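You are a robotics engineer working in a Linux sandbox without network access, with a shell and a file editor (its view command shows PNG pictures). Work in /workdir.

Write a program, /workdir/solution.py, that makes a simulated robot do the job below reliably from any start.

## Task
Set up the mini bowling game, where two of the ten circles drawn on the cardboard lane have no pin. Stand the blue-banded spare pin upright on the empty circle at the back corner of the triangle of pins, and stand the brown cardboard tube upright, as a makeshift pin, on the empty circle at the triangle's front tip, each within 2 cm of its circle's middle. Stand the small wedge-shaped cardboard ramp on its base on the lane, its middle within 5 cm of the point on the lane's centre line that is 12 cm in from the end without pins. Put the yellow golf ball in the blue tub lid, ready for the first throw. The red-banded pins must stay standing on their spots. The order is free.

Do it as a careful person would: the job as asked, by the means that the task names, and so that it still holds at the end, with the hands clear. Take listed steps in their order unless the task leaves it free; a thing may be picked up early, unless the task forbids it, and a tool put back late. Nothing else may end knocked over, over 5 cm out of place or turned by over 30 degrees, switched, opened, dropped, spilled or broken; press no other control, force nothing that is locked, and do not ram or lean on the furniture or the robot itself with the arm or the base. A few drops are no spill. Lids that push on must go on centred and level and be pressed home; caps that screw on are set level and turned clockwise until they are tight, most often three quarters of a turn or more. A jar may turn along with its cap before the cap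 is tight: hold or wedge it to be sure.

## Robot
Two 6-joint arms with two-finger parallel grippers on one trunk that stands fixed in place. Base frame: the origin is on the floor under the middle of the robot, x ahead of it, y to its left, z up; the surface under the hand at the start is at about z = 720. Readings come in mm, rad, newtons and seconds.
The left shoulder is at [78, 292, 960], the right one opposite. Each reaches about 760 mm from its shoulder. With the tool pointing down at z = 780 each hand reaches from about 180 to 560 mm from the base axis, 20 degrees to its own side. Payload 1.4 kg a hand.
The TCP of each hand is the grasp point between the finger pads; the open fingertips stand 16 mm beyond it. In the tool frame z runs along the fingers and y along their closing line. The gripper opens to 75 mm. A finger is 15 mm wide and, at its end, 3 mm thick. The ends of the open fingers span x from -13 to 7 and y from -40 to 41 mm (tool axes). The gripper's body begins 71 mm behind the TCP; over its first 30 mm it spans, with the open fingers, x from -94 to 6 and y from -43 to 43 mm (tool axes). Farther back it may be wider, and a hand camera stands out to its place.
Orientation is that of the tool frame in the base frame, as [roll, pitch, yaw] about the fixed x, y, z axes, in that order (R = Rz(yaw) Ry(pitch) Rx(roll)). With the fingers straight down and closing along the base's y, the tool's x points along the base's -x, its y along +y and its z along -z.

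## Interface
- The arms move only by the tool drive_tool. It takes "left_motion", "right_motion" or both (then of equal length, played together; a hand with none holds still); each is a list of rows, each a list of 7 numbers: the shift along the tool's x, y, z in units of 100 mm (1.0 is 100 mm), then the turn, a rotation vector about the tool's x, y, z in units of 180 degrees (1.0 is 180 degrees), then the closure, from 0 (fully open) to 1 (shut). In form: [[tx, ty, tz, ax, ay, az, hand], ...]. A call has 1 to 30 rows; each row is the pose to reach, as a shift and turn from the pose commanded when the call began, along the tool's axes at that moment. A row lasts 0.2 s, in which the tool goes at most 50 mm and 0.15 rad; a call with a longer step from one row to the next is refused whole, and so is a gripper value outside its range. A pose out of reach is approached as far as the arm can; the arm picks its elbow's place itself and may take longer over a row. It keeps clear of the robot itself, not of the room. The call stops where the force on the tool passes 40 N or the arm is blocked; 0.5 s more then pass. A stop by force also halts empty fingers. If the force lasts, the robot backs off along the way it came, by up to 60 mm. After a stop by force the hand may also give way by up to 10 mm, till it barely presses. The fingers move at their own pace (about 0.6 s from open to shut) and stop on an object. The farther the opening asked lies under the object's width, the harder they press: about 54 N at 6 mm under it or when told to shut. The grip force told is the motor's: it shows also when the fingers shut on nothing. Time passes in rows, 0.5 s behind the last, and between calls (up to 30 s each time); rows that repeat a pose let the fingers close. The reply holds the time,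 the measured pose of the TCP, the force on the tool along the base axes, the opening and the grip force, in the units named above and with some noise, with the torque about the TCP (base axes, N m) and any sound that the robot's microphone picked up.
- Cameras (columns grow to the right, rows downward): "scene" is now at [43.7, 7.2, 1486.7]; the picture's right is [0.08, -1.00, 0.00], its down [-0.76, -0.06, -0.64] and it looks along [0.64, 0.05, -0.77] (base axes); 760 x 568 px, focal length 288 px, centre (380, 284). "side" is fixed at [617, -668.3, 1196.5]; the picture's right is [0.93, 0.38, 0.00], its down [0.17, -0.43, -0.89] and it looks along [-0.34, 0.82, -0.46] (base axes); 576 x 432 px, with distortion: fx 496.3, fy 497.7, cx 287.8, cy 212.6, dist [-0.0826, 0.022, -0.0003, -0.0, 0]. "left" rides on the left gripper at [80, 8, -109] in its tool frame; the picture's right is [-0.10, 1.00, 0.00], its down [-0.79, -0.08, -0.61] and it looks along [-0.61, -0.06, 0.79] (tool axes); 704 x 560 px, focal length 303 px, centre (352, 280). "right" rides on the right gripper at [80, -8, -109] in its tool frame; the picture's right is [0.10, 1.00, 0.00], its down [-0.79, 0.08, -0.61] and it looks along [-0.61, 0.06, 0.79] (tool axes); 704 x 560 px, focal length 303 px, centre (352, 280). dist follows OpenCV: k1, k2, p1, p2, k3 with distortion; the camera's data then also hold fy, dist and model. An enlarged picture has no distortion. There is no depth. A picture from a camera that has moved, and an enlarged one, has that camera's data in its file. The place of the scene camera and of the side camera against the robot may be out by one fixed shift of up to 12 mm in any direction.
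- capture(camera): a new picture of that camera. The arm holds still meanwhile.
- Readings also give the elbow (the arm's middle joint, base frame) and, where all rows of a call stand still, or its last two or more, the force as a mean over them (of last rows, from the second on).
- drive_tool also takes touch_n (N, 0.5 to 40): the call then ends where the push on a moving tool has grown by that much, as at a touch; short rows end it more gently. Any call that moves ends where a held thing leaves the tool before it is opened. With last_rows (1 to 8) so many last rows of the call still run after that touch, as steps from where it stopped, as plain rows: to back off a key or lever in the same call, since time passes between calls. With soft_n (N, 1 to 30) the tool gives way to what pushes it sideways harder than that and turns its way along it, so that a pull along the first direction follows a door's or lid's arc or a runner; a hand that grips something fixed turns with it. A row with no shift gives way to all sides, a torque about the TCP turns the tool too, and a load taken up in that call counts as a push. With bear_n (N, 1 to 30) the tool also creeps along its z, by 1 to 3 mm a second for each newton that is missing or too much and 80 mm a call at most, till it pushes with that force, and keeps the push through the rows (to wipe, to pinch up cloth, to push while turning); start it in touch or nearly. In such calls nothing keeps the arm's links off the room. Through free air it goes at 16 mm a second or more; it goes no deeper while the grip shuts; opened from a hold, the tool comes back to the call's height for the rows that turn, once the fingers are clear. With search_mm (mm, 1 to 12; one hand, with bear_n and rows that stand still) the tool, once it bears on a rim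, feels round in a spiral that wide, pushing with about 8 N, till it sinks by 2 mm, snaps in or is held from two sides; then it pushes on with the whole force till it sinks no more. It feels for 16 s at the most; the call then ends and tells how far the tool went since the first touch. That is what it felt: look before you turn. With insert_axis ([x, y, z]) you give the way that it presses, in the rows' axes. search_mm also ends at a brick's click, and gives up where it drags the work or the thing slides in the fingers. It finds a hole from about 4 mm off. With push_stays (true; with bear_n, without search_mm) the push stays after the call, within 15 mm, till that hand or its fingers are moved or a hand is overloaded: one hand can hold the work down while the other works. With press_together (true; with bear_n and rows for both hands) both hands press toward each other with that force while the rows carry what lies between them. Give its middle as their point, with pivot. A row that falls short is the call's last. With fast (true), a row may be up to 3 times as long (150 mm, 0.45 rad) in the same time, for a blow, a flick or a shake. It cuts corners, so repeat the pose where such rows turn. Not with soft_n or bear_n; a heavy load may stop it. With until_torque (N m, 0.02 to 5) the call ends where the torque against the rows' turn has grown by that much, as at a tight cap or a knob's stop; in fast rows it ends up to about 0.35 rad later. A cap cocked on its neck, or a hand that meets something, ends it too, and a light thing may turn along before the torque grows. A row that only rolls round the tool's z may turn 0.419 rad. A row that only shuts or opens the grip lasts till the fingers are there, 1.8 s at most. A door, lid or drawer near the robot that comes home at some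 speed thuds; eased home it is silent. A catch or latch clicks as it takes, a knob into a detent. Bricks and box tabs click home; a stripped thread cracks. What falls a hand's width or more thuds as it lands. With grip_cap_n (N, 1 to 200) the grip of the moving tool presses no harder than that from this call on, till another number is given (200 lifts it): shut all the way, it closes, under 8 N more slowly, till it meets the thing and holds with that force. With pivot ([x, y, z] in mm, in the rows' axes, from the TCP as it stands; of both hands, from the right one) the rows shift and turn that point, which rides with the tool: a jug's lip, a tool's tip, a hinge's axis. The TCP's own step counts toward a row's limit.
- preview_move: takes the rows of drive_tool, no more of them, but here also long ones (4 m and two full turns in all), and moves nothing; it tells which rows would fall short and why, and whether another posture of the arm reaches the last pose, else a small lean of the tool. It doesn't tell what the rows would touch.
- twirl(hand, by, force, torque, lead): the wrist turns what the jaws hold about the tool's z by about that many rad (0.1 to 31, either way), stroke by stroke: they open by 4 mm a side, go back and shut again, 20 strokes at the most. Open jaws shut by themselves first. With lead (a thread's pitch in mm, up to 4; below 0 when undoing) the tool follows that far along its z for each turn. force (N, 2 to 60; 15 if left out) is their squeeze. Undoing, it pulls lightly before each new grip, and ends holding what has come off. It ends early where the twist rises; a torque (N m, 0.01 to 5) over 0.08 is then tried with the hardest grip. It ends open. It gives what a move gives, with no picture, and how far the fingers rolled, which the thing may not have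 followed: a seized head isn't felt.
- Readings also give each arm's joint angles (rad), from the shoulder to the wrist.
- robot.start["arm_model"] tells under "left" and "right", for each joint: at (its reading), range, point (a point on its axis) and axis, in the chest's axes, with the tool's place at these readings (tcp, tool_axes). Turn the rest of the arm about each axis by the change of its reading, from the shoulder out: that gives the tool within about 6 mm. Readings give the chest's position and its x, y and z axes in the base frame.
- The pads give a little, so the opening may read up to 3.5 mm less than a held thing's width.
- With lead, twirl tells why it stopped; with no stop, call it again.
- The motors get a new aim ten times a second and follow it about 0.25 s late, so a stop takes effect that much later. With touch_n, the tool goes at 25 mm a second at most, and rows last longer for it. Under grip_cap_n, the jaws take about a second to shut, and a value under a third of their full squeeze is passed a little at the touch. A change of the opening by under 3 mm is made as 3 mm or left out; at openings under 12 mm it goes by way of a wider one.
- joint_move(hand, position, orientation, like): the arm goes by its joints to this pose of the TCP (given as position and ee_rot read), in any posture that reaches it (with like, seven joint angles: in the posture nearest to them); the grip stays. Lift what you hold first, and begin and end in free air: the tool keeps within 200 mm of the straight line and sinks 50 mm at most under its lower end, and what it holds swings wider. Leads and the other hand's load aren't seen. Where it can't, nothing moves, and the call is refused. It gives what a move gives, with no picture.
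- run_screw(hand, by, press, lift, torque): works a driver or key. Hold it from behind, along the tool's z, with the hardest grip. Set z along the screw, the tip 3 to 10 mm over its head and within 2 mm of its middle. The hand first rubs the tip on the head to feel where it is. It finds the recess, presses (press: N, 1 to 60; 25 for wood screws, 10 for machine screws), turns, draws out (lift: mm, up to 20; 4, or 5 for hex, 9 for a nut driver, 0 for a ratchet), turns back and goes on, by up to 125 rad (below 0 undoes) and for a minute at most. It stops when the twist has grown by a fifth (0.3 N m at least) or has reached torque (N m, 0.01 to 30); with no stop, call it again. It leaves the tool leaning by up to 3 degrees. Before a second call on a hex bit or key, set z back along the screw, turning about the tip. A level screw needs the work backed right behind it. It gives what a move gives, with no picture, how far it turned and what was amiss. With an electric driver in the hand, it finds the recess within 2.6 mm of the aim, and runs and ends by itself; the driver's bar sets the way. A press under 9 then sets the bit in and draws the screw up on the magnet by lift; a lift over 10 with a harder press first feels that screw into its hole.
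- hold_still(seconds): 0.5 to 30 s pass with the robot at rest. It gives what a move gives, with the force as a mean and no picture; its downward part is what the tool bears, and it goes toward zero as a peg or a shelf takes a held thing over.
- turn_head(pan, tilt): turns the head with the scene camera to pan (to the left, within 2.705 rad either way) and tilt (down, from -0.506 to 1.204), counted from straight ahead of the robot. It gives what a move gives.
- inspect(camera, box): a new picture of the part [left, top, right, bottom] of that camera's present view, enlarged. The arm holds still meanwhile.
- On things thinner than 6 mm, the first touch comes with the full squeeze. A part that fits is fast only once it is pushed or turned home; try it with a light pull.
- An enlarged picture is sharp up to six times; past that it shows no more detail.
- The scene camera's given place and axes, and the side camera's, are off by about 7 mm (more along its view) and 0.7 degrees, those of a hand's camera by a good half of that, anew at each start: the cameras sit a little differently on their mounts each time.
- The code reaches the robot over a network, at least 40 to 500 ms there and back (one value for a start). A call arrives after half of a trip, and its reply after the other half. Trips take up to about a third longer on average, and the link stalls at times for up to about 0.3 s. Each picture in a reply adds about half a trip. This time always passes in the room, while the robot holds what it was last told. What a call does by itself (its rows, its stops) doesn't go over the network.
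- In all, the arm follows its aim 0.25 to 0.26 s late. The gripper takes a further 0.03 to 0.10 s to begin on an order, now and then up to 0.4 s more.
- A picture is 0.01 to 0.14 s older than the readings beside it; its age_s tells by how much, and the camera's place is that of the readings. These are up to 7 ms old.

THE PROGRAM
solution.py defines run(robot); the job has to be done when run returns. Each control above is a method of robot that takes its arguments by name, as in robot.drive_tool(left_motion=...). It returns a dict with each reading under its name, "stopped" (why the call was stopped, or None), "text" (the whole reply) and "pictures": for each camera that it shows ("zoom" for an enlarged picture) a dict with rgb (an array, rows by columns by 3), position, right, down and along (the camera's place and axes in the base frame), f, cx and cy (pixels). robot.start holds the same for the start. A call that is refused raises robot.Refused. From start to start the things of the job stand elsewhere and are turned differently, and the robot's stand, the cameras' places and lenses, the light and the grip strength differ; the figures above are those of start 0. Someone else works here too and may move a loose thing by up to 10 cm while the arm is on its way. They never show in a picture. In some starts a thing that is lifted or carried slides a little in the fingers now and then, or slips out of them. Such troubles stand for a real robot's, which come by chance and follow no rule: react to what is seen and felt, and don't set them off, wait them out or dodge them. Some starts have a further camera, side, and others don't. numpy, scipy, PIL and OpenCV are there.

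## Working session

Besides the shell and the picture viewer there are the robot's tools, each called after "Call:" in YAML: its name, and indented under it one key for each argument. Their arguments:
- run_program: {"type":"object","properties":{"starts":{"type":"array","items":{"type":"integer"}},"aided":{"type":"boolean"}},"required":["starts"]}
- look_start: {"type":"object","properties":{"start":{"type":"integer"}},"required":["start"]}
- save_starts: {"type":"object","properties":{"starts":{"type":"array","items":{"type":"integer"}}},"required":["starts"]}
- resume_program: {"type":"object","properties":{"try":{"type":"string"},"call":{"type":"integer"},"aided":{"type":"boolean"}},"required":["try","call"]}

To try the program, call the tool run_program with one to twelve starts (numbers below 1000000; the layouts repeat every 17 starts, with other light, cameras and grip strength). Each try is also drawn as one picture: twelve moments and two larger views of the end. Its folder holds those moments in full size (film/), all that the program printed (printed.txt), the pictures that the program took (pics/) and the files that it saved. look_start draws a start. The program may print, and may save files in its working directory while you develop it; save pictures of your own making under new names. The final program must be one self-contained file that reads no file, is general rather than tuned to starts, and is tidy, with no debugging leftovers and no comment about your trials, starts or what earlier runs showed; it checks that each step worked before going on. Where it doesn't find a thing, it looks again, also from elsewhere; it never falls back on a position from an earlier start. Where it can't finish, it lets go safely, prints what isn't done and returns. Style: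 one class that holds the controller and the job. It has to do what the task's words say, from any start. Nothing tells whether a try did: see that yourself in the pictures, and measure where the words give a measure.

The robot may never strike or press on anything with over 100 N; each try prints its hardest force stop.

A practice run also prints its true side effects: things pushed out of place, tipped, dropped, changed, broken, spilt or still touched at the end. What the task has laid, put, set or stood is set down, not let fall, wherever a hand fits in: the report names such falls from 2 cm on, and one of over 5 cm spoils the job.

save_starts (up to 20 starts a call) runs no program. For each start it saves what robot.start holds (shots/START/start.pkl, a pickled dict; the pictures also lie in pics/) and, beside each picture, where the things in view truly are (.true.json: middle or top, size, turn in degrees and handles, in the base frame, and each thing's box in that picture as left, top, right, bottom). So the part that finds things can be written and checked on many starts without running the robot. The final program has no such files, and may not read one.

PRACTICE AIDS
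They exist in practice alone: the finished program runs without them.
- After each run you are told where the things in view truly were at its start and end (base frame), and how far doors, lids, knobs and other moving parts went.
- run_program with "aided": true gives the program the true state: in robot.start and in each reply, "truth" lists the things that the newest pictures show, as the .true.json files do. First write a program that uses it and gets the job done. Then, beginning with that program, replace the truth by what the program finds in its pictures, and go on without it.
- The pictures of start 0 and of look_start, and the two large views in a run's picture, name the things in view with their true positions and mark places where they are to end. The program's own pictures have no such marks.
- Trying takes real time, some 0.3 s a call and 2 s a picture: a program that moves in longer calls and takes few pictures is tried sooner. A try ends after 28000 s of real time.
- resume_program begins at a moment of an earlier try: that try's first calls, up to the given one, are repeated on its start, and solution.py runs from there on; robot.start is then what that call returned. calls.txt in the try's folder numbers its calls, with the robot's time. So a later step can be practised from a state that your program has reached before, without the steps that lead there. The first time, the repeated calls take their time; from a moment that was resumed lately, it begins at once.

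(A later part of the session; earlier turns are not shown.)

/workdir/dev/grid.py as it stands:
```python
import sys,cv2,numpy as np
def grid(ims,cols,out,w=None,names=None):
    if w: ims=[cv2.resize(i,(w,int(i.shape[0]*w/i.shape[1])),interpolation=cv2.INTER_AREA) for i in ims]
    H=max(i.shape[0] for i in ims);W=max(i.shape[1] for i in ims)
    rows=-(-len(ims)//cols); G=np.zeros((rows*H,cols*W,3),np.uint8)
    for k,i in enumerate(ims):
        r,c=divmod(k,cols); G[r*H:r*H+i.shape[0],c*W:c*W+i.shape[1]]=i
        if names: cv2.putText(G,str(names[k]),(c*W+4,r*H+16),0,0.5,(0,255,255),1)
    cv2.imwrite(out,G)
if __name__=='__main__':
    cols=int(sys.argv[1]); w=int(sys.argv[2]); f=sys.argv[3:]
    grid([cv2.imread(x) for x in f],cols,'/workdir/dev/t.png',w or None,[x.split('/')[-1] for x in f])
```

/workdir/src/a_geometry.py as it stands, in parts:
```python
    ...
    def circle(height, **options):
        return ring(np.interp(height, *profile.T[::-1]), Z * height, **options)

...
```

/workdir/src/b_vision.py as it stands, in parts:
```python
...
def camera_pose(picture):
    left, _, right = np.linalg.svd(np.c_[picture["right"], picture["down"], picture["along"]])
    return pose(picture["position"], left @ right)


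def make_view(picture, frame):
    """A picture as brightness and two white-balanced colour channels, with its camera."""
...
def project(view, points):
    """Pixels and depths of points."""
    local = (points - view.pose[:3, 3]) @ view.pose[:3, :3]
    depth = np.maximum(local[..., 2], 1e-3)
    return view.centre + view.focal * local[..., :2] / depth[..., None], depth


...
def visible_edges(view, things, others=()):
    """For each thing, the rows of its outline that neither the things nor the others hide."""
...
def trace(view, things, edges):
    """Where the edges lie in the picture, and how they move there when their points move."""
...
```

Call:
run_program:
  starts: [3,4,5,6,7,8,9,11,13,15]
  aided: true

```text
start 3: the program ran to its end; ended at 9 s after 11 calls; force stops 0; side effects: none; picture: runs/005_start3/film.png
truly, at the start (base frame, mm): blue-banded spare pin middle [345.0, 272.0, 762.0], turned 33.0 degrees; left corner spot top [496.0, 297.0, 723.0], turned 90.0 degrees; cardboard tube middle [341.0, 196.0, 770.0], turned 73.0 degrees; front pin spot top [563.0, 180.0, 723.0], turned 90.0 degrees; small trial ramp middle [392.0, -46.0, 770.0], turned 104.0 degrees; head of the lane top [563.0, -13.0, 723.0], turned 90.0 degrees; golf ball middle [224.0, 127.0, 741.0], turned 65.0 degrees; blue tub lid top [246.0, -90.0, 724.0], turned 125.0 degrees; tub lid middle [246.0, -90.0, 729.0], turned 125.0 degrees; bowling pin middle [541.0, 297.0, 766.0], turned 50.0 degrees; bowling pin middle [518.0, 258.0, 766.0], turned -70.0 degrees; bowling pin middle [563.0, 258.0, 766.0], turned -110.0 degrees; bowling pin middle [586.0, 297.0, 766.0], turned 10.0 degrees; bowling pin middle [540.0, 219.0, 766.0], turned 170.0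 degrees; golf ball middle [270.0, -250.0, 741.0], turned 90.0 degrees; bowling pin middle [608.0, 258.0, 766.0], turned -150.0 degrees
truly, at the end (base frame, mm): blue-banded spare pin middle [345.0, 272.0, 762.0], turned 33.0 degrees; cardboard tube middle [341.0, 196.0, 770.0], turned 73.0 degrees; front pin spot top [563.0, 180.0, 723.0], turned 90.0 degrees; small trial ramp middle [392.0, -46.0, 770.0], turned 104.0 degrees; head of the lane top [563.0, -13.0, 723.0], turned 90.0 degrees; golf ball middle [224.0, 127.0, 741.0], turned 65.0 degrees; blue tub lid top [246.0, -90.0, 724.0], turned 125.0 degrees; golf ball middle [270.0, -250.0, 741.0], turned 90.0 degrees; tub lid middle [246.0, -90.0, 729.0], turned 125.0 degrees; bowling pin middle [518.0, 258.0, 766.0], turned -70.0 degrees; bowling pin middle [541.0, 297.0, 766.0], turned 50.0 degrees; bowling pin middle [540.0, 219.0, 766.0], turned 170.0 degrees; bowling pin middle [563.0, 258.0, 766.0], turned -110.0 degrees

start 4: the program ran to its end; ended at 12 s after 11 calls; force stops 0; side effects: none; picture: runs/005_start4/film.png
truly, at the start (base frame, mm): blue-banded spare pin middle [378.0, 255.0, 762.0], turned 88.0 degrees; cardboard tube middle [387.0, 194.0, 770.0], turned -65.0 degrees; front pin spot top [613.0, 180.0, 723.0], turned 90.0 degrees; small trial ramp middle [439.0, -52.0, 770.0], turned 81.0 degrees; head of the lane top [613.0, -13.0, 723.0], turned 90.0 degrees; golf ball middle [311.0, 115.0, 741.0], turned 69.0 degrees; blue tub lid top [283.0, -112.0, 724.0], turned -94.0 degrees; tub lid middle [283.0, -112.0, 729.0], turned -94.0 degrees; golf ball middle [320.0, -250.0, 741.0], turned 90.0 degrees; bowling pin middle [568.0, 258.0, 766.0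], turned -70.0 degrees; bowling pin middle [590.0, 219.0, 766.0], turned 170.0 degrees; bowling pin middle [591.0, 297.0, 766.0], turned 50.0 degrees; bowling pin middle [613.0, 258.0, 766.0], turned -110.0 degrees; bowling pin middle [636.0, 219.0, 766.0], turned 130.0 degrees; bowling pin middle [636.0, 297.0, 766.0], turned 10.0 degrees; bowling lane middle [613.0, 120.0, 772.0], turned 90.0 degrees
truly, at the end (base frame, mm): blue-banded spare pin middle [378.0, 255.0, 762.0], turned 88.0 degrees; left corner spot top [546.0, 297.0, 723.0], turned 90.0 degrees; cardboard tube middle [387.0, 194.0, 770.0], turned -65.0 degrees; front pin spot top [613.0, 180.0, 723.0], turned 90.0 degrees; small trial ramp middle [439.0, -52.0, 770.0], turned 81.0 degrees; head of the lane top [613.0, -13.0, 723.0], turned 90.0 degrees; golf ball middle [311.0, 115.0, 741.0], turned 69.0 degrees; blue tub lid top [283.0, -112.0, 724.0], turned -94.0 degrees; golf ball middle [320.0, -250.0, 741.0], turned 90.0 degrees; tub lid middle [283.0, -112.0, 729.0], turned -94.0 degrees; bowling pin middle [568.0, 258.0, 766.0], turned -70.0 degrees

start 5: the program ran to its end; ended at 12 s after 11 calls; force stops 0; side effects: none; picture: runs/005_start5/film.png
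truly, at the start (base frame, mm): blue-banded spare pin middle [361.0, 267.0, 762.0], turned 65.0 degrees; left corner spot top [495.0, 297.0, 723.0], turned 90.0 degrees; cardboard tube middle [343.0, 185.0, 770.0], turned -25.0 degrees; front pin spot top [563.0, 180.0, 723.0], turned 90.0 degrees; small trial ramp middle [399.0, 15.0, 770.0], turned 82.0 degrees; head of the lane top [563.0, -13.0, 723.0], turned 90.0 degrees; golf ball middle [213.0, 89.0, 741.0], turned -173.0 degrees; blue tub lid top [243.0, -144.0, 724.0], turned -87.0 degrees; bowling pin middle [518.0, 258.0, 766.0], turned -70.0 degrees; bowling pin middle [540.0, 297.0, 766.0], turned 50.0 degrees; bowling pin middle [563.0, 258.0, 766.0], turned -110.0 degrees; bowling pin middle [540.0, 219.0, 766.0], turned 170.0 degrees; bowling pin middle [585.0, 297.0, 766.0], turned 10.0 degrees; bowling pin middle [585.0, 219.0, 766.0], turned 130.0 degrees; bowling pin middle [608.0, 258.0, 766.0], turned -150.0 degrees; tub lid middle [243.0, -144.0, 729.0], turned -87.0 degrees
truly, at the end (base frame, mm): blue-banded spare pin middle [361.0, 267.0, 762.0], turned 65.0 degrees; left corner spot top [495.0, 297.0, 723.0], turned 90.0 degrees; cardboard tube middle [343.0, 185.0, 770.0], turned -25.0 degrees; front pin spot top [563.0, 180.0, 723.0], turned 90.0 degrees; small trial ramp middle [399.0, 15.0, 770.0], turned 82.0 degrees; head of the lane top [563.0, -13.0, 723.0], turned 90.0 degrees; golf ball middle [213.0, 89.0, 741.0], turned -173.0 degrees; blue tub lid top [243.0, -144.0, 724.0], turned -87.0 degrees; golf ball middle [270.0, -250.0, 741.0], turned 90.0 degrees; tub lid middle [243.0, -144.0, 729.0], turned -87.0 degrees; bowling pin middle [518.0, 258.0, 766.0], turned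 -70.0 degrees; bowling pin middle [540.0, 297.0, 766.0], turned 50.0 degrees; bowling pin middle [540.0, 219.0, 766.0], turned 170.0 degrees; bowling pin middle [563.0, 258.0, 766.0], turned -110.0 degrees

start 6: the program ran to its end; ended at 7 s after 11 calls; force stops 0; side effects: none; picture: runs/005_start6/film.png
truly, at the start (base frame, mm): blue-banded spare pin middle [368.0, 258.0, 762.0], turned 167.0 degrees; cardboard tube middle [372.0, 168.0, 770.0], turned -66.0 degrees; front pin spot top [613.0, 180.0, 723.0], turned 90.0 degrees; small trial ramp middle [430.0, -80.0, 770.0], turned 90.0 degrees; head of the lane top [613.0, -13.0, 723.0], turned 90.0 degrees; golf ball middle [393.0, 83.0, 741.0], turned 73.0 degrees; blue tub lid top [303.0, -79.0, 724.0], turned 17.0 degrees; tub lid middle [303.0, -79.0, 729.0], turned 17.0 degrees; golf ball middle [320.0, -250.0, 741.0], turned 90.0 degrees; tapered cardboard offcut middle [591.0, -165.0, 722.0], turned 170.0 degrees; bowling pin middle [568.0, 258.0, 766.0], turned -70.0 degrees; bowling pin middle [591.0, 297.0, 766.0], turned 50.0 degrees; bowling pin middle [590.0, 219.0, 766.0], turned 170.0 degrees; bowling pin middle [613.0, 258.0, 766.0], turned -110.0 degrees; bowling lane middle [613.0, 120.0, 772.0], turned 90.0 degrees; bowling pin middle [636.0, 297.0, 766.0], turned 10.0 degrees
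truly, at the end (base frame, mm): blue-banded spare pin middle [368.0, 258.0, 762.0], turned 167.0 degrees; left corner spot top [546.0, 297.0, 723.0], turned 90.0 degrees; cardboard tube middle [372.0, 168.0, 770.0], turned -66.0 degrees; front pin spot top [613.0, 180.0, 723.0], turned 90.0 degrees; small trial ramp middle [430.0, -80.0, 770.0], turned 90.0 degrees; head of the lane top [613.0, -13.0, 723.0], turned 90.0 degrees; golf ball middle [393.0, 83.0, 741.0], turned 73.0 degrees; blue tub lid top [303.0, -79.0, 724.0], turned 17.0 degrees; golf ball middle [320.0, -250.0, 741.0], turned 90.0 degrees; tub lid middle [303.0, -79.0, 729.0], turned 17.0 degrees; bowling pin middle [568.0, 258.0, 766.0], turned -70.0 degrees

start 7: the program ran to its end; ended at 9 s after 11 calls; force stops 0; side effects: none; picture: runs/005_start7/film.png
truly, at the start (base frame, mm): blue-banded spare pin middle [364.0, 266.0, 762.0], turned 130.0 degrees; cardboard tube middle [374.0, 191.0, 770.0], turned 140.0 degrees; front pin spot top [613.0, 180.0, 723.0], turned 90.0 degrees; small trial ramp middle [430.0, -80.0, 770.0], turned 90.0 degrees; head of the lane top [613.0, -13.0, 723.0], turned 90.0 degrees; golf ball middle [255.0, 185.0, 741.0], turned 139.0 degrees; blue tub lid top [312.0, -113.0, 724.0], turned -72.0 degrees; tub lid middle [312.0, -113.0, 729.0], turned -72.0 degrees; golf ball middle [320.0, -250.0, 741.0], turned 90.0 degrees; bowling pin middle [568.0, 258.0, 766.0], turned -70.0 degrees; bowling pin middle [590.0, 297.0, 766.0], turned 50.0 degrees; bowling pin middle [590.0, 219.0, 766.0], turned 170.0 degrees; bowling pin middle [613.0, 258.0, 766.0], turned -110.0 degrees; bowling pin middle [635.0, 297.0, 766.0], turned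 10.0 degrees; tapered cardboard offcut middle [591.0, -164.0, 722.0], turned 170.0 degrees; bowling pin middle [635.0, 219.0, 766.0], turned 130.0 degrees
truly, at the end (base frame, mm): blue-banded spare pin middle [364.0, 266.0, 762.0], turned 130.0 degrees; cardboard tube middle [374.0, 191.0, 770.0], turned 140.0 degrees; front pin spot top [613.0, 180.0, 723.0], turned 90.0 degrees; small trial ramp middle [430.0, -80.0, 770.0], turned 90.0 degrees; head of the lane top [613.0, -13.0, 723.0], turned 90.0 degrees; golf ball middle [255.0, 185.0, 741.0], turned 139.0 degrees; blue tub lid top [312.0, -113.0, 724.0], turned -72.0 degrees; golf ball middle [320.0, -250.0, 741.0], turned 90.0 degrees; tub lid middle [312.0, -113.0, 729.0], turned -72.0 degrees

start 8: the program ran to its end; ended at 13 s after 11 calls; force stops 0; side effects: none; picture: runs/005_start8/film.png
truly, at the start (base frame, mm): blue-banded spare pin middle [375.0, 246.0, 762.0], turned -89.0 degrees; cardboard tube middle [376.0, 187.0, 770.0], turned 93.0 degrees; front pin spot top [613.0, 180.0, 723.0], turned 90.0 degrees; small trial ramp middle [453.0, -7.0, 770.0], turned 87.0 degrees; head of the lane top [613.0, -13.0, 723.0], turned 90.0 degrees; golf ball middle [253.0, 99.0, 741.0], turned -14.0 degrees; blue tub lid top [285.0, -55.0, 724.0], turned -138.0 degrees; tub lid middle [285.0, -55.0, 729.0], turned -138.0 degrees; golf ball middle [320.0, -250.0, 741.0], turned 90.0 degrees; bowling pin middle [568.0, 258.0, 766.0], turned -70.0 degrees; bowling pin middle [590.0, 219.0, 766.0], turned 170.0 degrees; bowling pin middle [590.0, 297.0, 766.0], turned 50.0 degrees; bowling pin middle [613.0, 258.0, 766.0], turned -110.0 degrees; bowling pin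 middle [635.0, 219.0, 766.0], turned 130.0 degrees; bowling pin middle [635.0, 297.0, 766.0], turned 10.0 degrees; bowling lane middle [613.0, 120.0, 772.0], turned 90.0 degrees
truly, at the end (base frame, mm): blue-banded spare pin middle [375.0, 246.0, 762.0], turned -89.0 degrees; left corner spot top [545.0, 297.0, 723.0], turned 90.0 degrees; cardboard tube middle [376.0, 187.0, 770.0], turned 93.0 degrees; front pin spot top [613.0, 180.0, 723.0], turned 90.0 degrees; small trial ramp middle [453.0, -7.0, 770.0], turned 87.0 degrees; head of the lane top [613.0, -13.0, 723.0], turned 90.0 degrees; golf ball middle [253.0, 99.0, 741.0], turned -14.0 degrees; blue tub lid top [285.0, -55.0, 724.0], turned -138.0 degrees; golf ball middle [320.0, -250.0, 741.0], turned 90.0 degrees; tub lid middle [285.0, -55.0, 729.0], turned -138.0 degrees; bowling pin middle [568.0, 258.0, 766.0], turned -70.0 degrees

start 9: the program ran to its end; ended at 7 s after 11 calls; force stops 0; side effects: none; picture: runs/005_start9/film.png
truly, at the start (base frame, mm): blue-banded spare pin middle [311.0, 319.0, 762.0], turned 23.0 degrees; cardboard tube middle [317.0, 209.0, 770.0], turned -40.0 degrees; front pin spot top [563.0, 230.0, 723.0], turned 90.0 degrees; small trial ramp middle [380.0, -91.0, 770.0], turned 108.0 degrees; head of the lane top [563.0, 37.0, 723.0], turned 90.0 degrees; golf ball middle [230.0, 141.0, 741.0], turned -66.0 degrees; blue tub lid top [233.0, -57.0, 724.0], turned 1.0 degrees; tub lid middle [233.0, -57.0, 729.0], turned 1.0 degrees; golf ball middle [270.0, -200.0, 741.0], turned 90.0 degrees; bowling pin middle [518.0, 308.0, 766.0], turned -70.0 degrees; bowling pin middle [541.0, 347.0, 766.0], turned 50.0 degrees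; bowling pin middle [540.0, 269.0, 766.0], turned 170.0 degrees; tapered cardboard offcut middle [541.0, -115.0, 722.0], turned 170.0 degrees; bowling pin middle [563.0, 308.0, 766.0], turned -110.0 degrees; bowling pin middle [586.0, 347.0, 766.0], turned 10.0 degrees; bowling pin middle [586.0, 269.0, 766.0], turned 130.0 degrees
truly, at the end (base frame, mm): blue-banded spare pin middle [311.0, 319.0, 762.0], turned 23.0 degrees; cardboard tube middle [317.0, 209.0, 770.0], turned -40.0 degrees; front pin spot top [563.0, 230.0, 723.0], turned 90.0 degrees; small trial ramp middle [380.0, -91.0, 770.0], turned 108.0 degrees; head of the lane top [563.0, 37.0, 723.0], turned 90.0 degrees; golf ball middle [230.0, 141.0, 741.0], turned -66.0 degrees; blue tub lid top [233.0, -57.0, 724.0], turned 1.0 degrees; golf ball middle [270.0, -200.0, 741.0], turned 90.0 degrees; tub lid middle [233.0, -57.0, 729.0], turned 1.0 degrees; bowling pin middle [518.0, 308.0, 766.0], turned -70.0 degrees; bowling pin middle [541.0, 347.0, 766.0], turned 50.0 degrees; bowling pin middle [540.0, 269.0, 766.0], turned 170.0 degrees; bowling pin middle [563.0, 308.0, 766.0], turned -110.0 degrees

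start 11: the program ran to its end; ended at 8 s after 11 calls; force stops 0; side effects: none; picture: runs/005_start11/film.png
truly, at the start (base frame, mm): blue-banded spare pin middle [374.0, 327.0, 762.0], turned 171.0 degrees; left corner spot top [546.0, 347.0, 723.0], turned 90.0 degrees; cardboard tube middle [393.0, 224.0, 770.0], turned 19.0 degrees; front pin spot top [613.0, 230.0, 723.0], turned 90.0 degrees; small trial ramp middle [429.0, -58.0, 770.0], turned 93.0 degrees; head of the lane top [613.0, 37.0, 723.0], turned 90.0 degrees; golf ball middle [329.0, 109.0, 741.0], turned 166.0 degrees; blue tub lid top [299.0, -17.0, 724.0], turned 152.0 degrees; tub lid middle [299.0, -17.0, 729.0], turned 152.0 degrees; golf ball middle [320.0, -200.0, 741.0], turned 90.0 degrees; bowling pin middle [568.0, 308.0, 766.0], turned -70.0 degrees; bowling pin middle [590.0, 269.0, 766.0], turned 170.0 degrees; bowling pin middle [591.0, 347.0, 766.0], turned 50.0 degrees; bowling pin middle [613.0, 308.0, 766.0], turned -110.0 degrees; tapered cardboard offcut middle [591.0, -115.0, 722.0], turned 170.0 degrees; bowling pin middle [636.0, 269.0, 766.0], turned 130.0 degrees
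truly, at the end (base frame, mm): blue-banded spare pin middle [374.0, 327.0, 762.0], turned 171.0 degrees; left corner spot top [546.0, 347.0, 723.0], turned 90.0 degrees; cardboard tube middle [393.0, 224.0, 770.0], turned 19.0 degrees; front pin spot top [613.0, 230.0, 723.0], turned 90.0 degrees; small trial ramp middle [429.0, -58.0, 770.0], turned 93.0 degrees; head of the lane top [613.0, 37.0, 723.0], turned 90.0 degrees; golf ball middle [329.0, 109.0, 741.0], turned 166.0 degrees; blue tub lid top [299.0, -17.0, 724.0], turned 152.0 degrees; golf ball middle [320.0, -200.0, 741.0], turned 90.0 degrees; tub lid middle [299.0, -17.0, 729.0], turned 152.0 degrees; bowling pin middle [568.0, 308.0, 766.0], turned -70.0 degrees

start 13: the program ran to its end; ended at 8 s after 11 calls; force stops 0; side effects: none; picture: runs/005_start13/film.png
truly, at the start (base frame, mm): blue-banded spare pin middle [429.0, 324.0, 762.0], turned 146.0 degrees; cardboard tube middle [448.0, 246.0, 770.0], turned 48.0 degrees; front pin spot top [663.0, 230.0, 723.0], turned 90.0 degrees; small trial ramp middle [506.0, -103.0, 770.0], turned -94.0 degrees; head of the lane top [663.0, 37.0, 723.0], turned 90.0 degrees; golf ball middle [316.0, 192.0, 741.0], turned 87.0 degrees; blue tub lid top [344.0, -26.0, 724.0], turned 103.0 degrees; tub lid middle [344.0, -26.0, 729.0], turned 103.0 degrees; golf ball middle [370.0, -200.0, 741.0], turned 90.0 degrees; bowling pin middle [618.0, 308.0, 766.0], turned -70.0 degrees; bowling pin middle [640.0, 269.0, 766.0], turned 170.0 degrees; tapered cardboard offcut middle [641.0, -114.0, 722.0], turned 170.0 degrees; bowling pin middle [640.0, 347.0, 766.0], turned 50.0 degrees; bowling pin middle [663.0, 308.0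, 766.0], turned -110.0 degrees; bowling lane middle [663.0, 170.0, 772.0], turned 90.0 degrees
truly, at the end (base frame, mm): blue-banded spare pin middle [429.0, 324.0, 762.0], turned 146.0 degrees; cardboard tube middle [448.0, 246.0, 770.0], turned 48.0 degrees; front pin spot top [663.0, 230.0, 723.0], turned 90.0 degrees; small trial ramp middle [506.0, -103.0, 770.0], turned -94.0 degrees; head of the lane top [663.0, 37.0, 723.0], turned 90.0 degrees; golf ball middle [316.0, 192.0, 741.0], turned 87.0 degrees; blue tub lid top [344.0, -26.0, 724.0], turned 103.0 degrees; golf ball middle [370.0, -200.0, 741.0], turned 90.0 degrees; tub lid middle [344.0, -26.0, 729.0], turned 103.0 degrees

start 15: the program ran to its end; ended at 8 s after 11 calls; force stops 0; side effects: none; picture: runs/005_start15/film.png
truly, at the start (base frame, mm): blue-banded spare pin middle [335.0, 274.0, 762.0], turned 107.0 degrees; cardboard tube middle [316.0, 151.0, 770.0], turned 134.0 degrees; front pin spot top [563.0, 180.0, 723.0], turned 90.0 degrees; small trial ramp middle [404.0, -173.0, 770.0], turned 91.0 degrees; head of the lane top [563.0, -13.0, 723.0], turned 90.0 degrees; golf ball middle [231.0, 134.0, 741.0], turned 167.0 degrees; blue tub lid top [247.0, -132.0, 724.0], turned -114.0 degrees; tub lid middle [247.0, -132.0, 729.0], turned -114.0 degrees; bowling pin middle [518.0, 258.0, 766.0], turned -70.0 degrees; bowling pin middle [540.0, 297.0, 766.0], turned 50.0 degrees; bowling pin middle [540.0, 219.0, 766.0], turned 170.0 degrees; golf ball middle [270.0, -250.0, 741.0], turned 90.0 degrees; bowling pin middle [563.0, 258.0, 766.0], turned -110.0 degrees; bowling pin middle [585.0, 297.0, 766.0], turned 10.0 degrees; bowling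 pin middle [585.0, 219.0, 766.0], turned 130.0 degrees; bowling lane middle [563.0, 120.0, 772.0], turned 90.0 degrees
truly, at the end (base frame, mm): blue-banded spare pin middle [335.0, 274.0, 762.0], turned 107.0 degrees; cardboard tube middle [316.0, 151.0, 770.0], turned 134.0 degrees; front pin spot top [563.0, 180.0, 723.0], turned 90.0 degrees; small trial ramp middle [404.0, -173.0, 770.0], turned 91.0 degrees; head of the lane top [563.0, -13.0, 723.0], turned 90.0 degrees; golf ball middle [231.0, 134.0, 741.0], turned 167.0 degrees; blue tub lid top [247.0, -132.0, 724.0], turned -114.0 degrees; golf ball middle [270.0, -250.0, 741.0], turned 90.0 degrees; tub lid middle [247.0, -132.0, 729.0], turned -114.0 degrees; bowling pin middle [518.0, 258.0, 766.0], turned -70.0 degrees; bowling pin middle [540.0, 297.0, 766.0], turned 50.0 degrees; bowling pin middle [540.0, 219.0, 766.0], turned 170.0 degrees; bowling pin middle [563.0, 258.0, 766.0], turned -110.0 degrees
```

```bash
cd /workdir; python dev/grid.py 4 480 runs/005_start*/pics/006_zoom.png
```

```text
(no output)
```

View /workdir/dev/t.png

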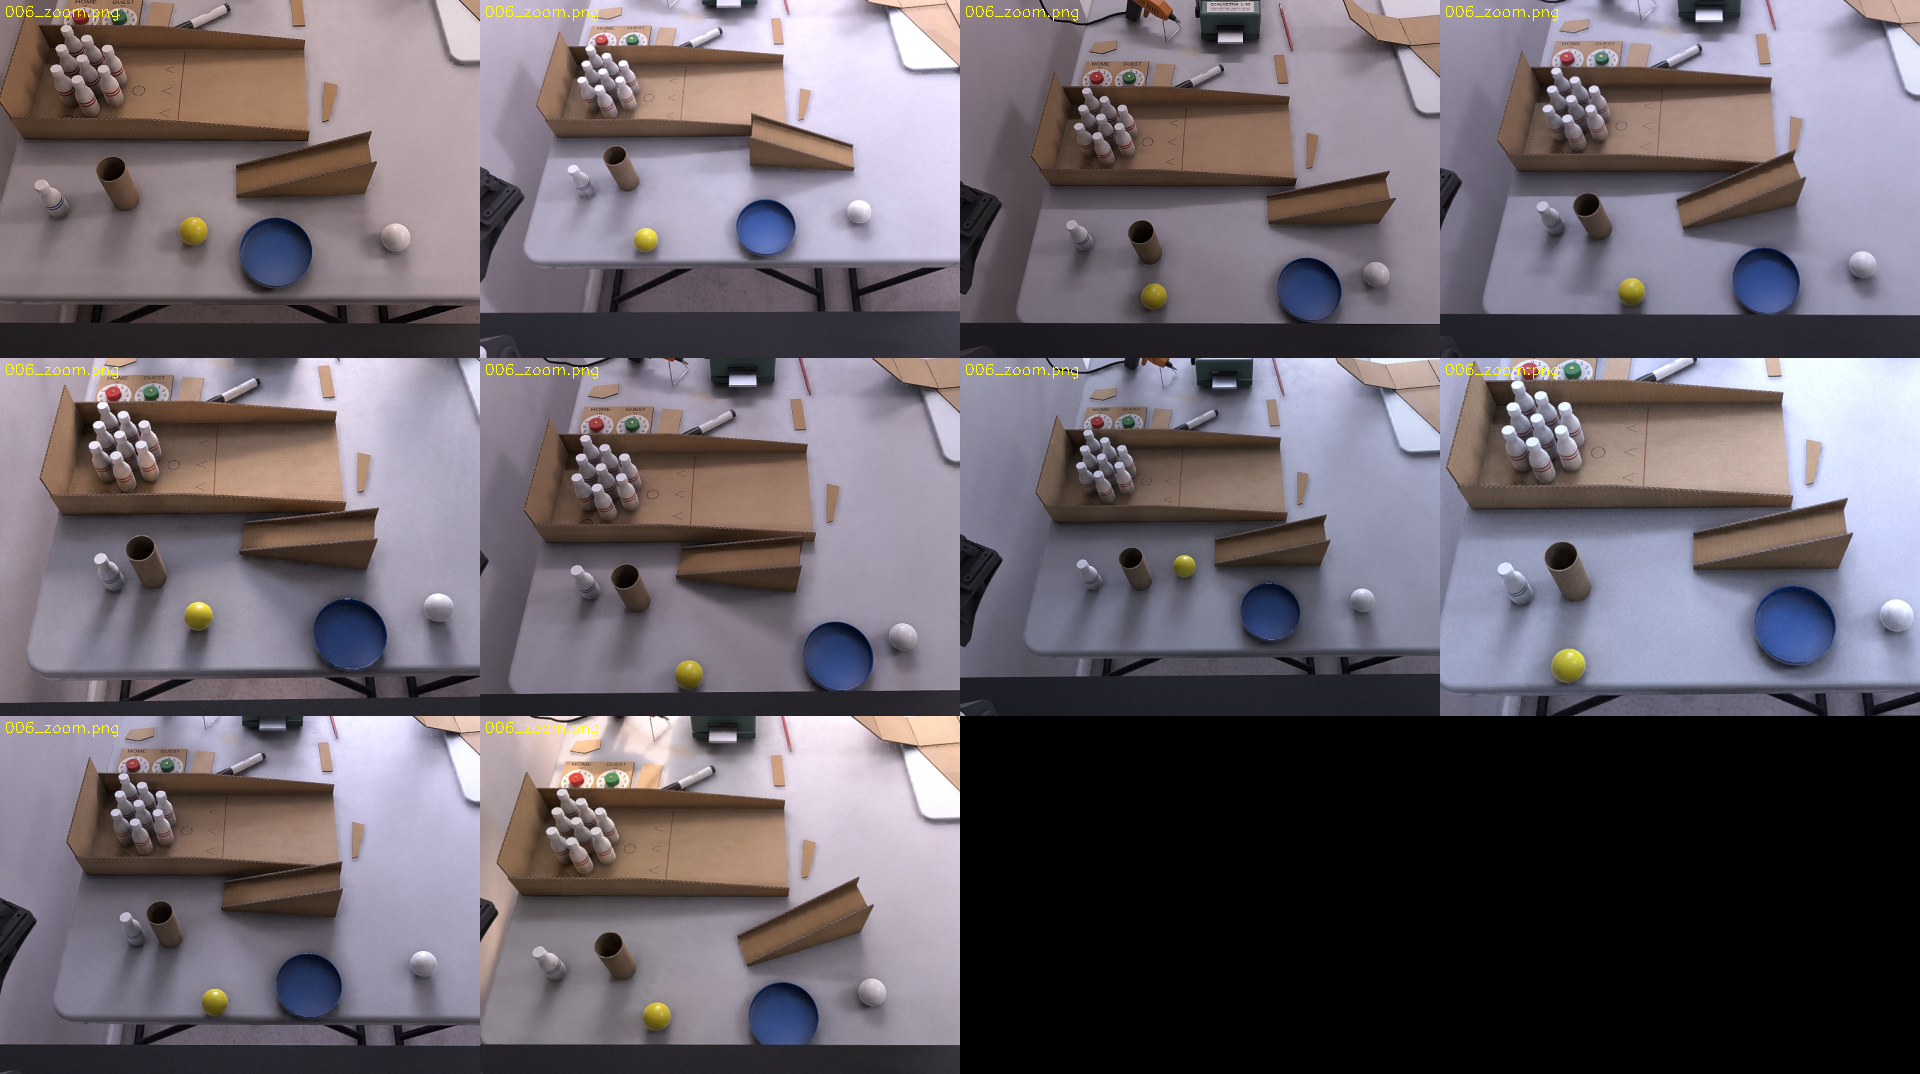

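```bash
cd /workdir/dev; cat > common.py <<'E'
import pickle,time,glob,numpy as np,sys
exec(open('/workdir/src/a_geometry.py').read()+open('/workdir/src/b_vision.py').read())
np.set_printoptions(precision=2,suppress=True,linewidth=200)
def surveys():
    for d in sorted(glob.glob('/workdir/runs/00[45]_start*')):
        st,log=pickle.load(open(d+'/log.pkl','rb'))
        yield int(d.split('start')[1]),st,log
def true_things(log):
    out={}
    for l in log:
        tr=l[3].get('truth')
        if isinstance(tr,dict): tr=tr.get('things',[t for v in tr.values() if isinstance(v,list) for t in v])
        for t in tr or []:
            k={'blue-banded spare pin':'pin','cardboard tube':'tube','small trial ramp':'ramp','tub lid':'lid','golf ball':'ball','front pin spot':'front'}.get(t['name'])
            if k=='ball' and t['centre'][1]<-150: k='white'
            if k: out[k]=(np.array(t.get('centre',t.get('top'))),t['yaw'])
    out['lane']=(out['front'][0]-[0,60,0],90)
    return out
def draw(view,rgb,things,others=(),scale=1):
    im=cv2.resize(np.ascontiguousarray(rgb[...,::-1]),None,fx=scale,fy=scale,interpolation=cv2.INTER_CUBIC)
    if things:
        tr=trace(view,things,visible_edges(view,things,others))
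        for p in tr.pixels*scale: cv2.circle(im,(int(p[0]),int(p[1])),0,(0,255,0),1)
    return im
E
cat > t2.py <<'E'
from common import *
import grid
ims=[]
for s,st,log in surveys():
    T=true_things(log)
    for idx in (4,6):
        P=log[idx][3]['pictures']['zoom']; V=make_view(P,camera_pose(P))
        u,v=project(V,T['pin'][0])[0].astype(int); r=int(P['f']/15)
        v0,u0=max(0,v-r),max(0,u-r)
        w=V.image[v0:v+r,u0:u+r,1]/1.5
        rgb=P['rgb'][v0:v+r,u0:u+r,::-1]
        loc=w-cv2.blur(w,(15,15))
        print(s,int(P['f']),'grain %.3f'%V.grain,'minw %.2f med %.2f loc %.2f'%(w.min(),np.median(w),loc.min()),end=' | ')
        if s in (3,6,7,9):
            ims+= [cv2.resize(rgb,(240,240),interpolation=cv2.INTER_CUBIC),cv2.resize(cv2.cvtColor(np.clip(128+w*500,0,255).astype(np.uint8),cv2.COLOR_GRAY2BGR),(240,240),interpolation=cv2.INTER_CUBIC)]
    u,v=project(V,T['ball'][0])[0].astype(int); 
    m=V.image[max(0,v-50):v+50,u-50:u+50]/1.5; y=m[m[...,1]>0.6]
    print(np.percentile(y[:,1:],[10,50,90],axis=0).ravel() if len(y) else None)
grid.grid(ims,8,'t.png')
E
python t2.py
```

```text
1 694 grain 0.019 minw -0.16 med -0.01 loc -0.13 | 1 1349 grain 0.016 minw -0.40 med -0.01 loc -0.30 | [0.8  0.35 1.12 0.5  1.25 0.57]
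2 693 grain 0.021 minw -0.08 med -0.01 loc -0.06 | 2 1389 grain 0.017 minw -0.29 med -0.00 loc -0.21 | [0.89 0.37 1.16 0.52 1.29 0.58]
11 813 grain 0.017 minw -0.23 med 0.00 loc -0.18 | 11 1301 grain 0.015 minw -0.50 med -0.00 loc -0.34 | [0.85 0.36 1.18 0.52 1.31 0.6 ]
13 681 grain 0.014 minw -0.10 med -0.01 loc -0.11 | 13 1090 grain 0.013 minw -0.28 med -0.01 loc -0.20 | [0.8  0.37 1.12 0.52 1.28 0.59]
15 687 grain 0.012 minw -0.19 med -0.01 loc -0.15 | 15 1099 grain 0.011 minw -0.36 med -0.01 loc -0.25 | [0.82 0.35 1.17 0.53 1.34 0.61]
3 719 grain 0.012 minw -0.05 med 0.00 loc -0.09 | 3 1151 grain 0.013 minw -0.21 med -0.00 loc -0.17 | [0.8  0.34 1.16 0.52 1.37 0.62]
4 800 grain 0.020 minw -0.13 med 0.00 loc -0.16 | 4 1281 grain 0.019 minw -0.36 med -0.01 loc -0.27 | [0.79 0.36 1.11 0.51 1.26 0.58]
5 741 grain 0.011 minw -0.12 med 0.03 loc -0.10 | 5 1186 grain 0.011 minw -0.32 med 0.01 loc -0.24 | [0.82 0.37 1.19 0.54 1.34 0.61]
6 671 grain 0.016 minw -0.10 med 0.01 loc -0.10 | 6 1073 grain 0.017 minw -0.25 med -0.00 loc -0.19 | [0.81 0.35 1.15 0.52 1.24 0.56]
7 925 grain 0.021 minw -0.12 med -0.00 loc -0.12 | 7 1480 grain 0.017 minw -0.34 med -0.00 loc -0.27 | [0.82 0.36 1.12 0.5  1.29 0.59]
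8 727 grain 0.016 minw -0.09 med 0.02 loc -0.10 | 8 1163 grain 0.017 minw -0.29 med 0.01 loc -0.21 | [0.84 0.37 1.15 0.53 1.32 0.61]
9 735 grain 0.014 minw -0.09 med 0.00 loc -0.08 | 9 1177 grain 0.014 minw -0.23 med 0.00 loc -0.17 | [0.81 0.34 1.16 0.51 1.34 0.6 ]
```

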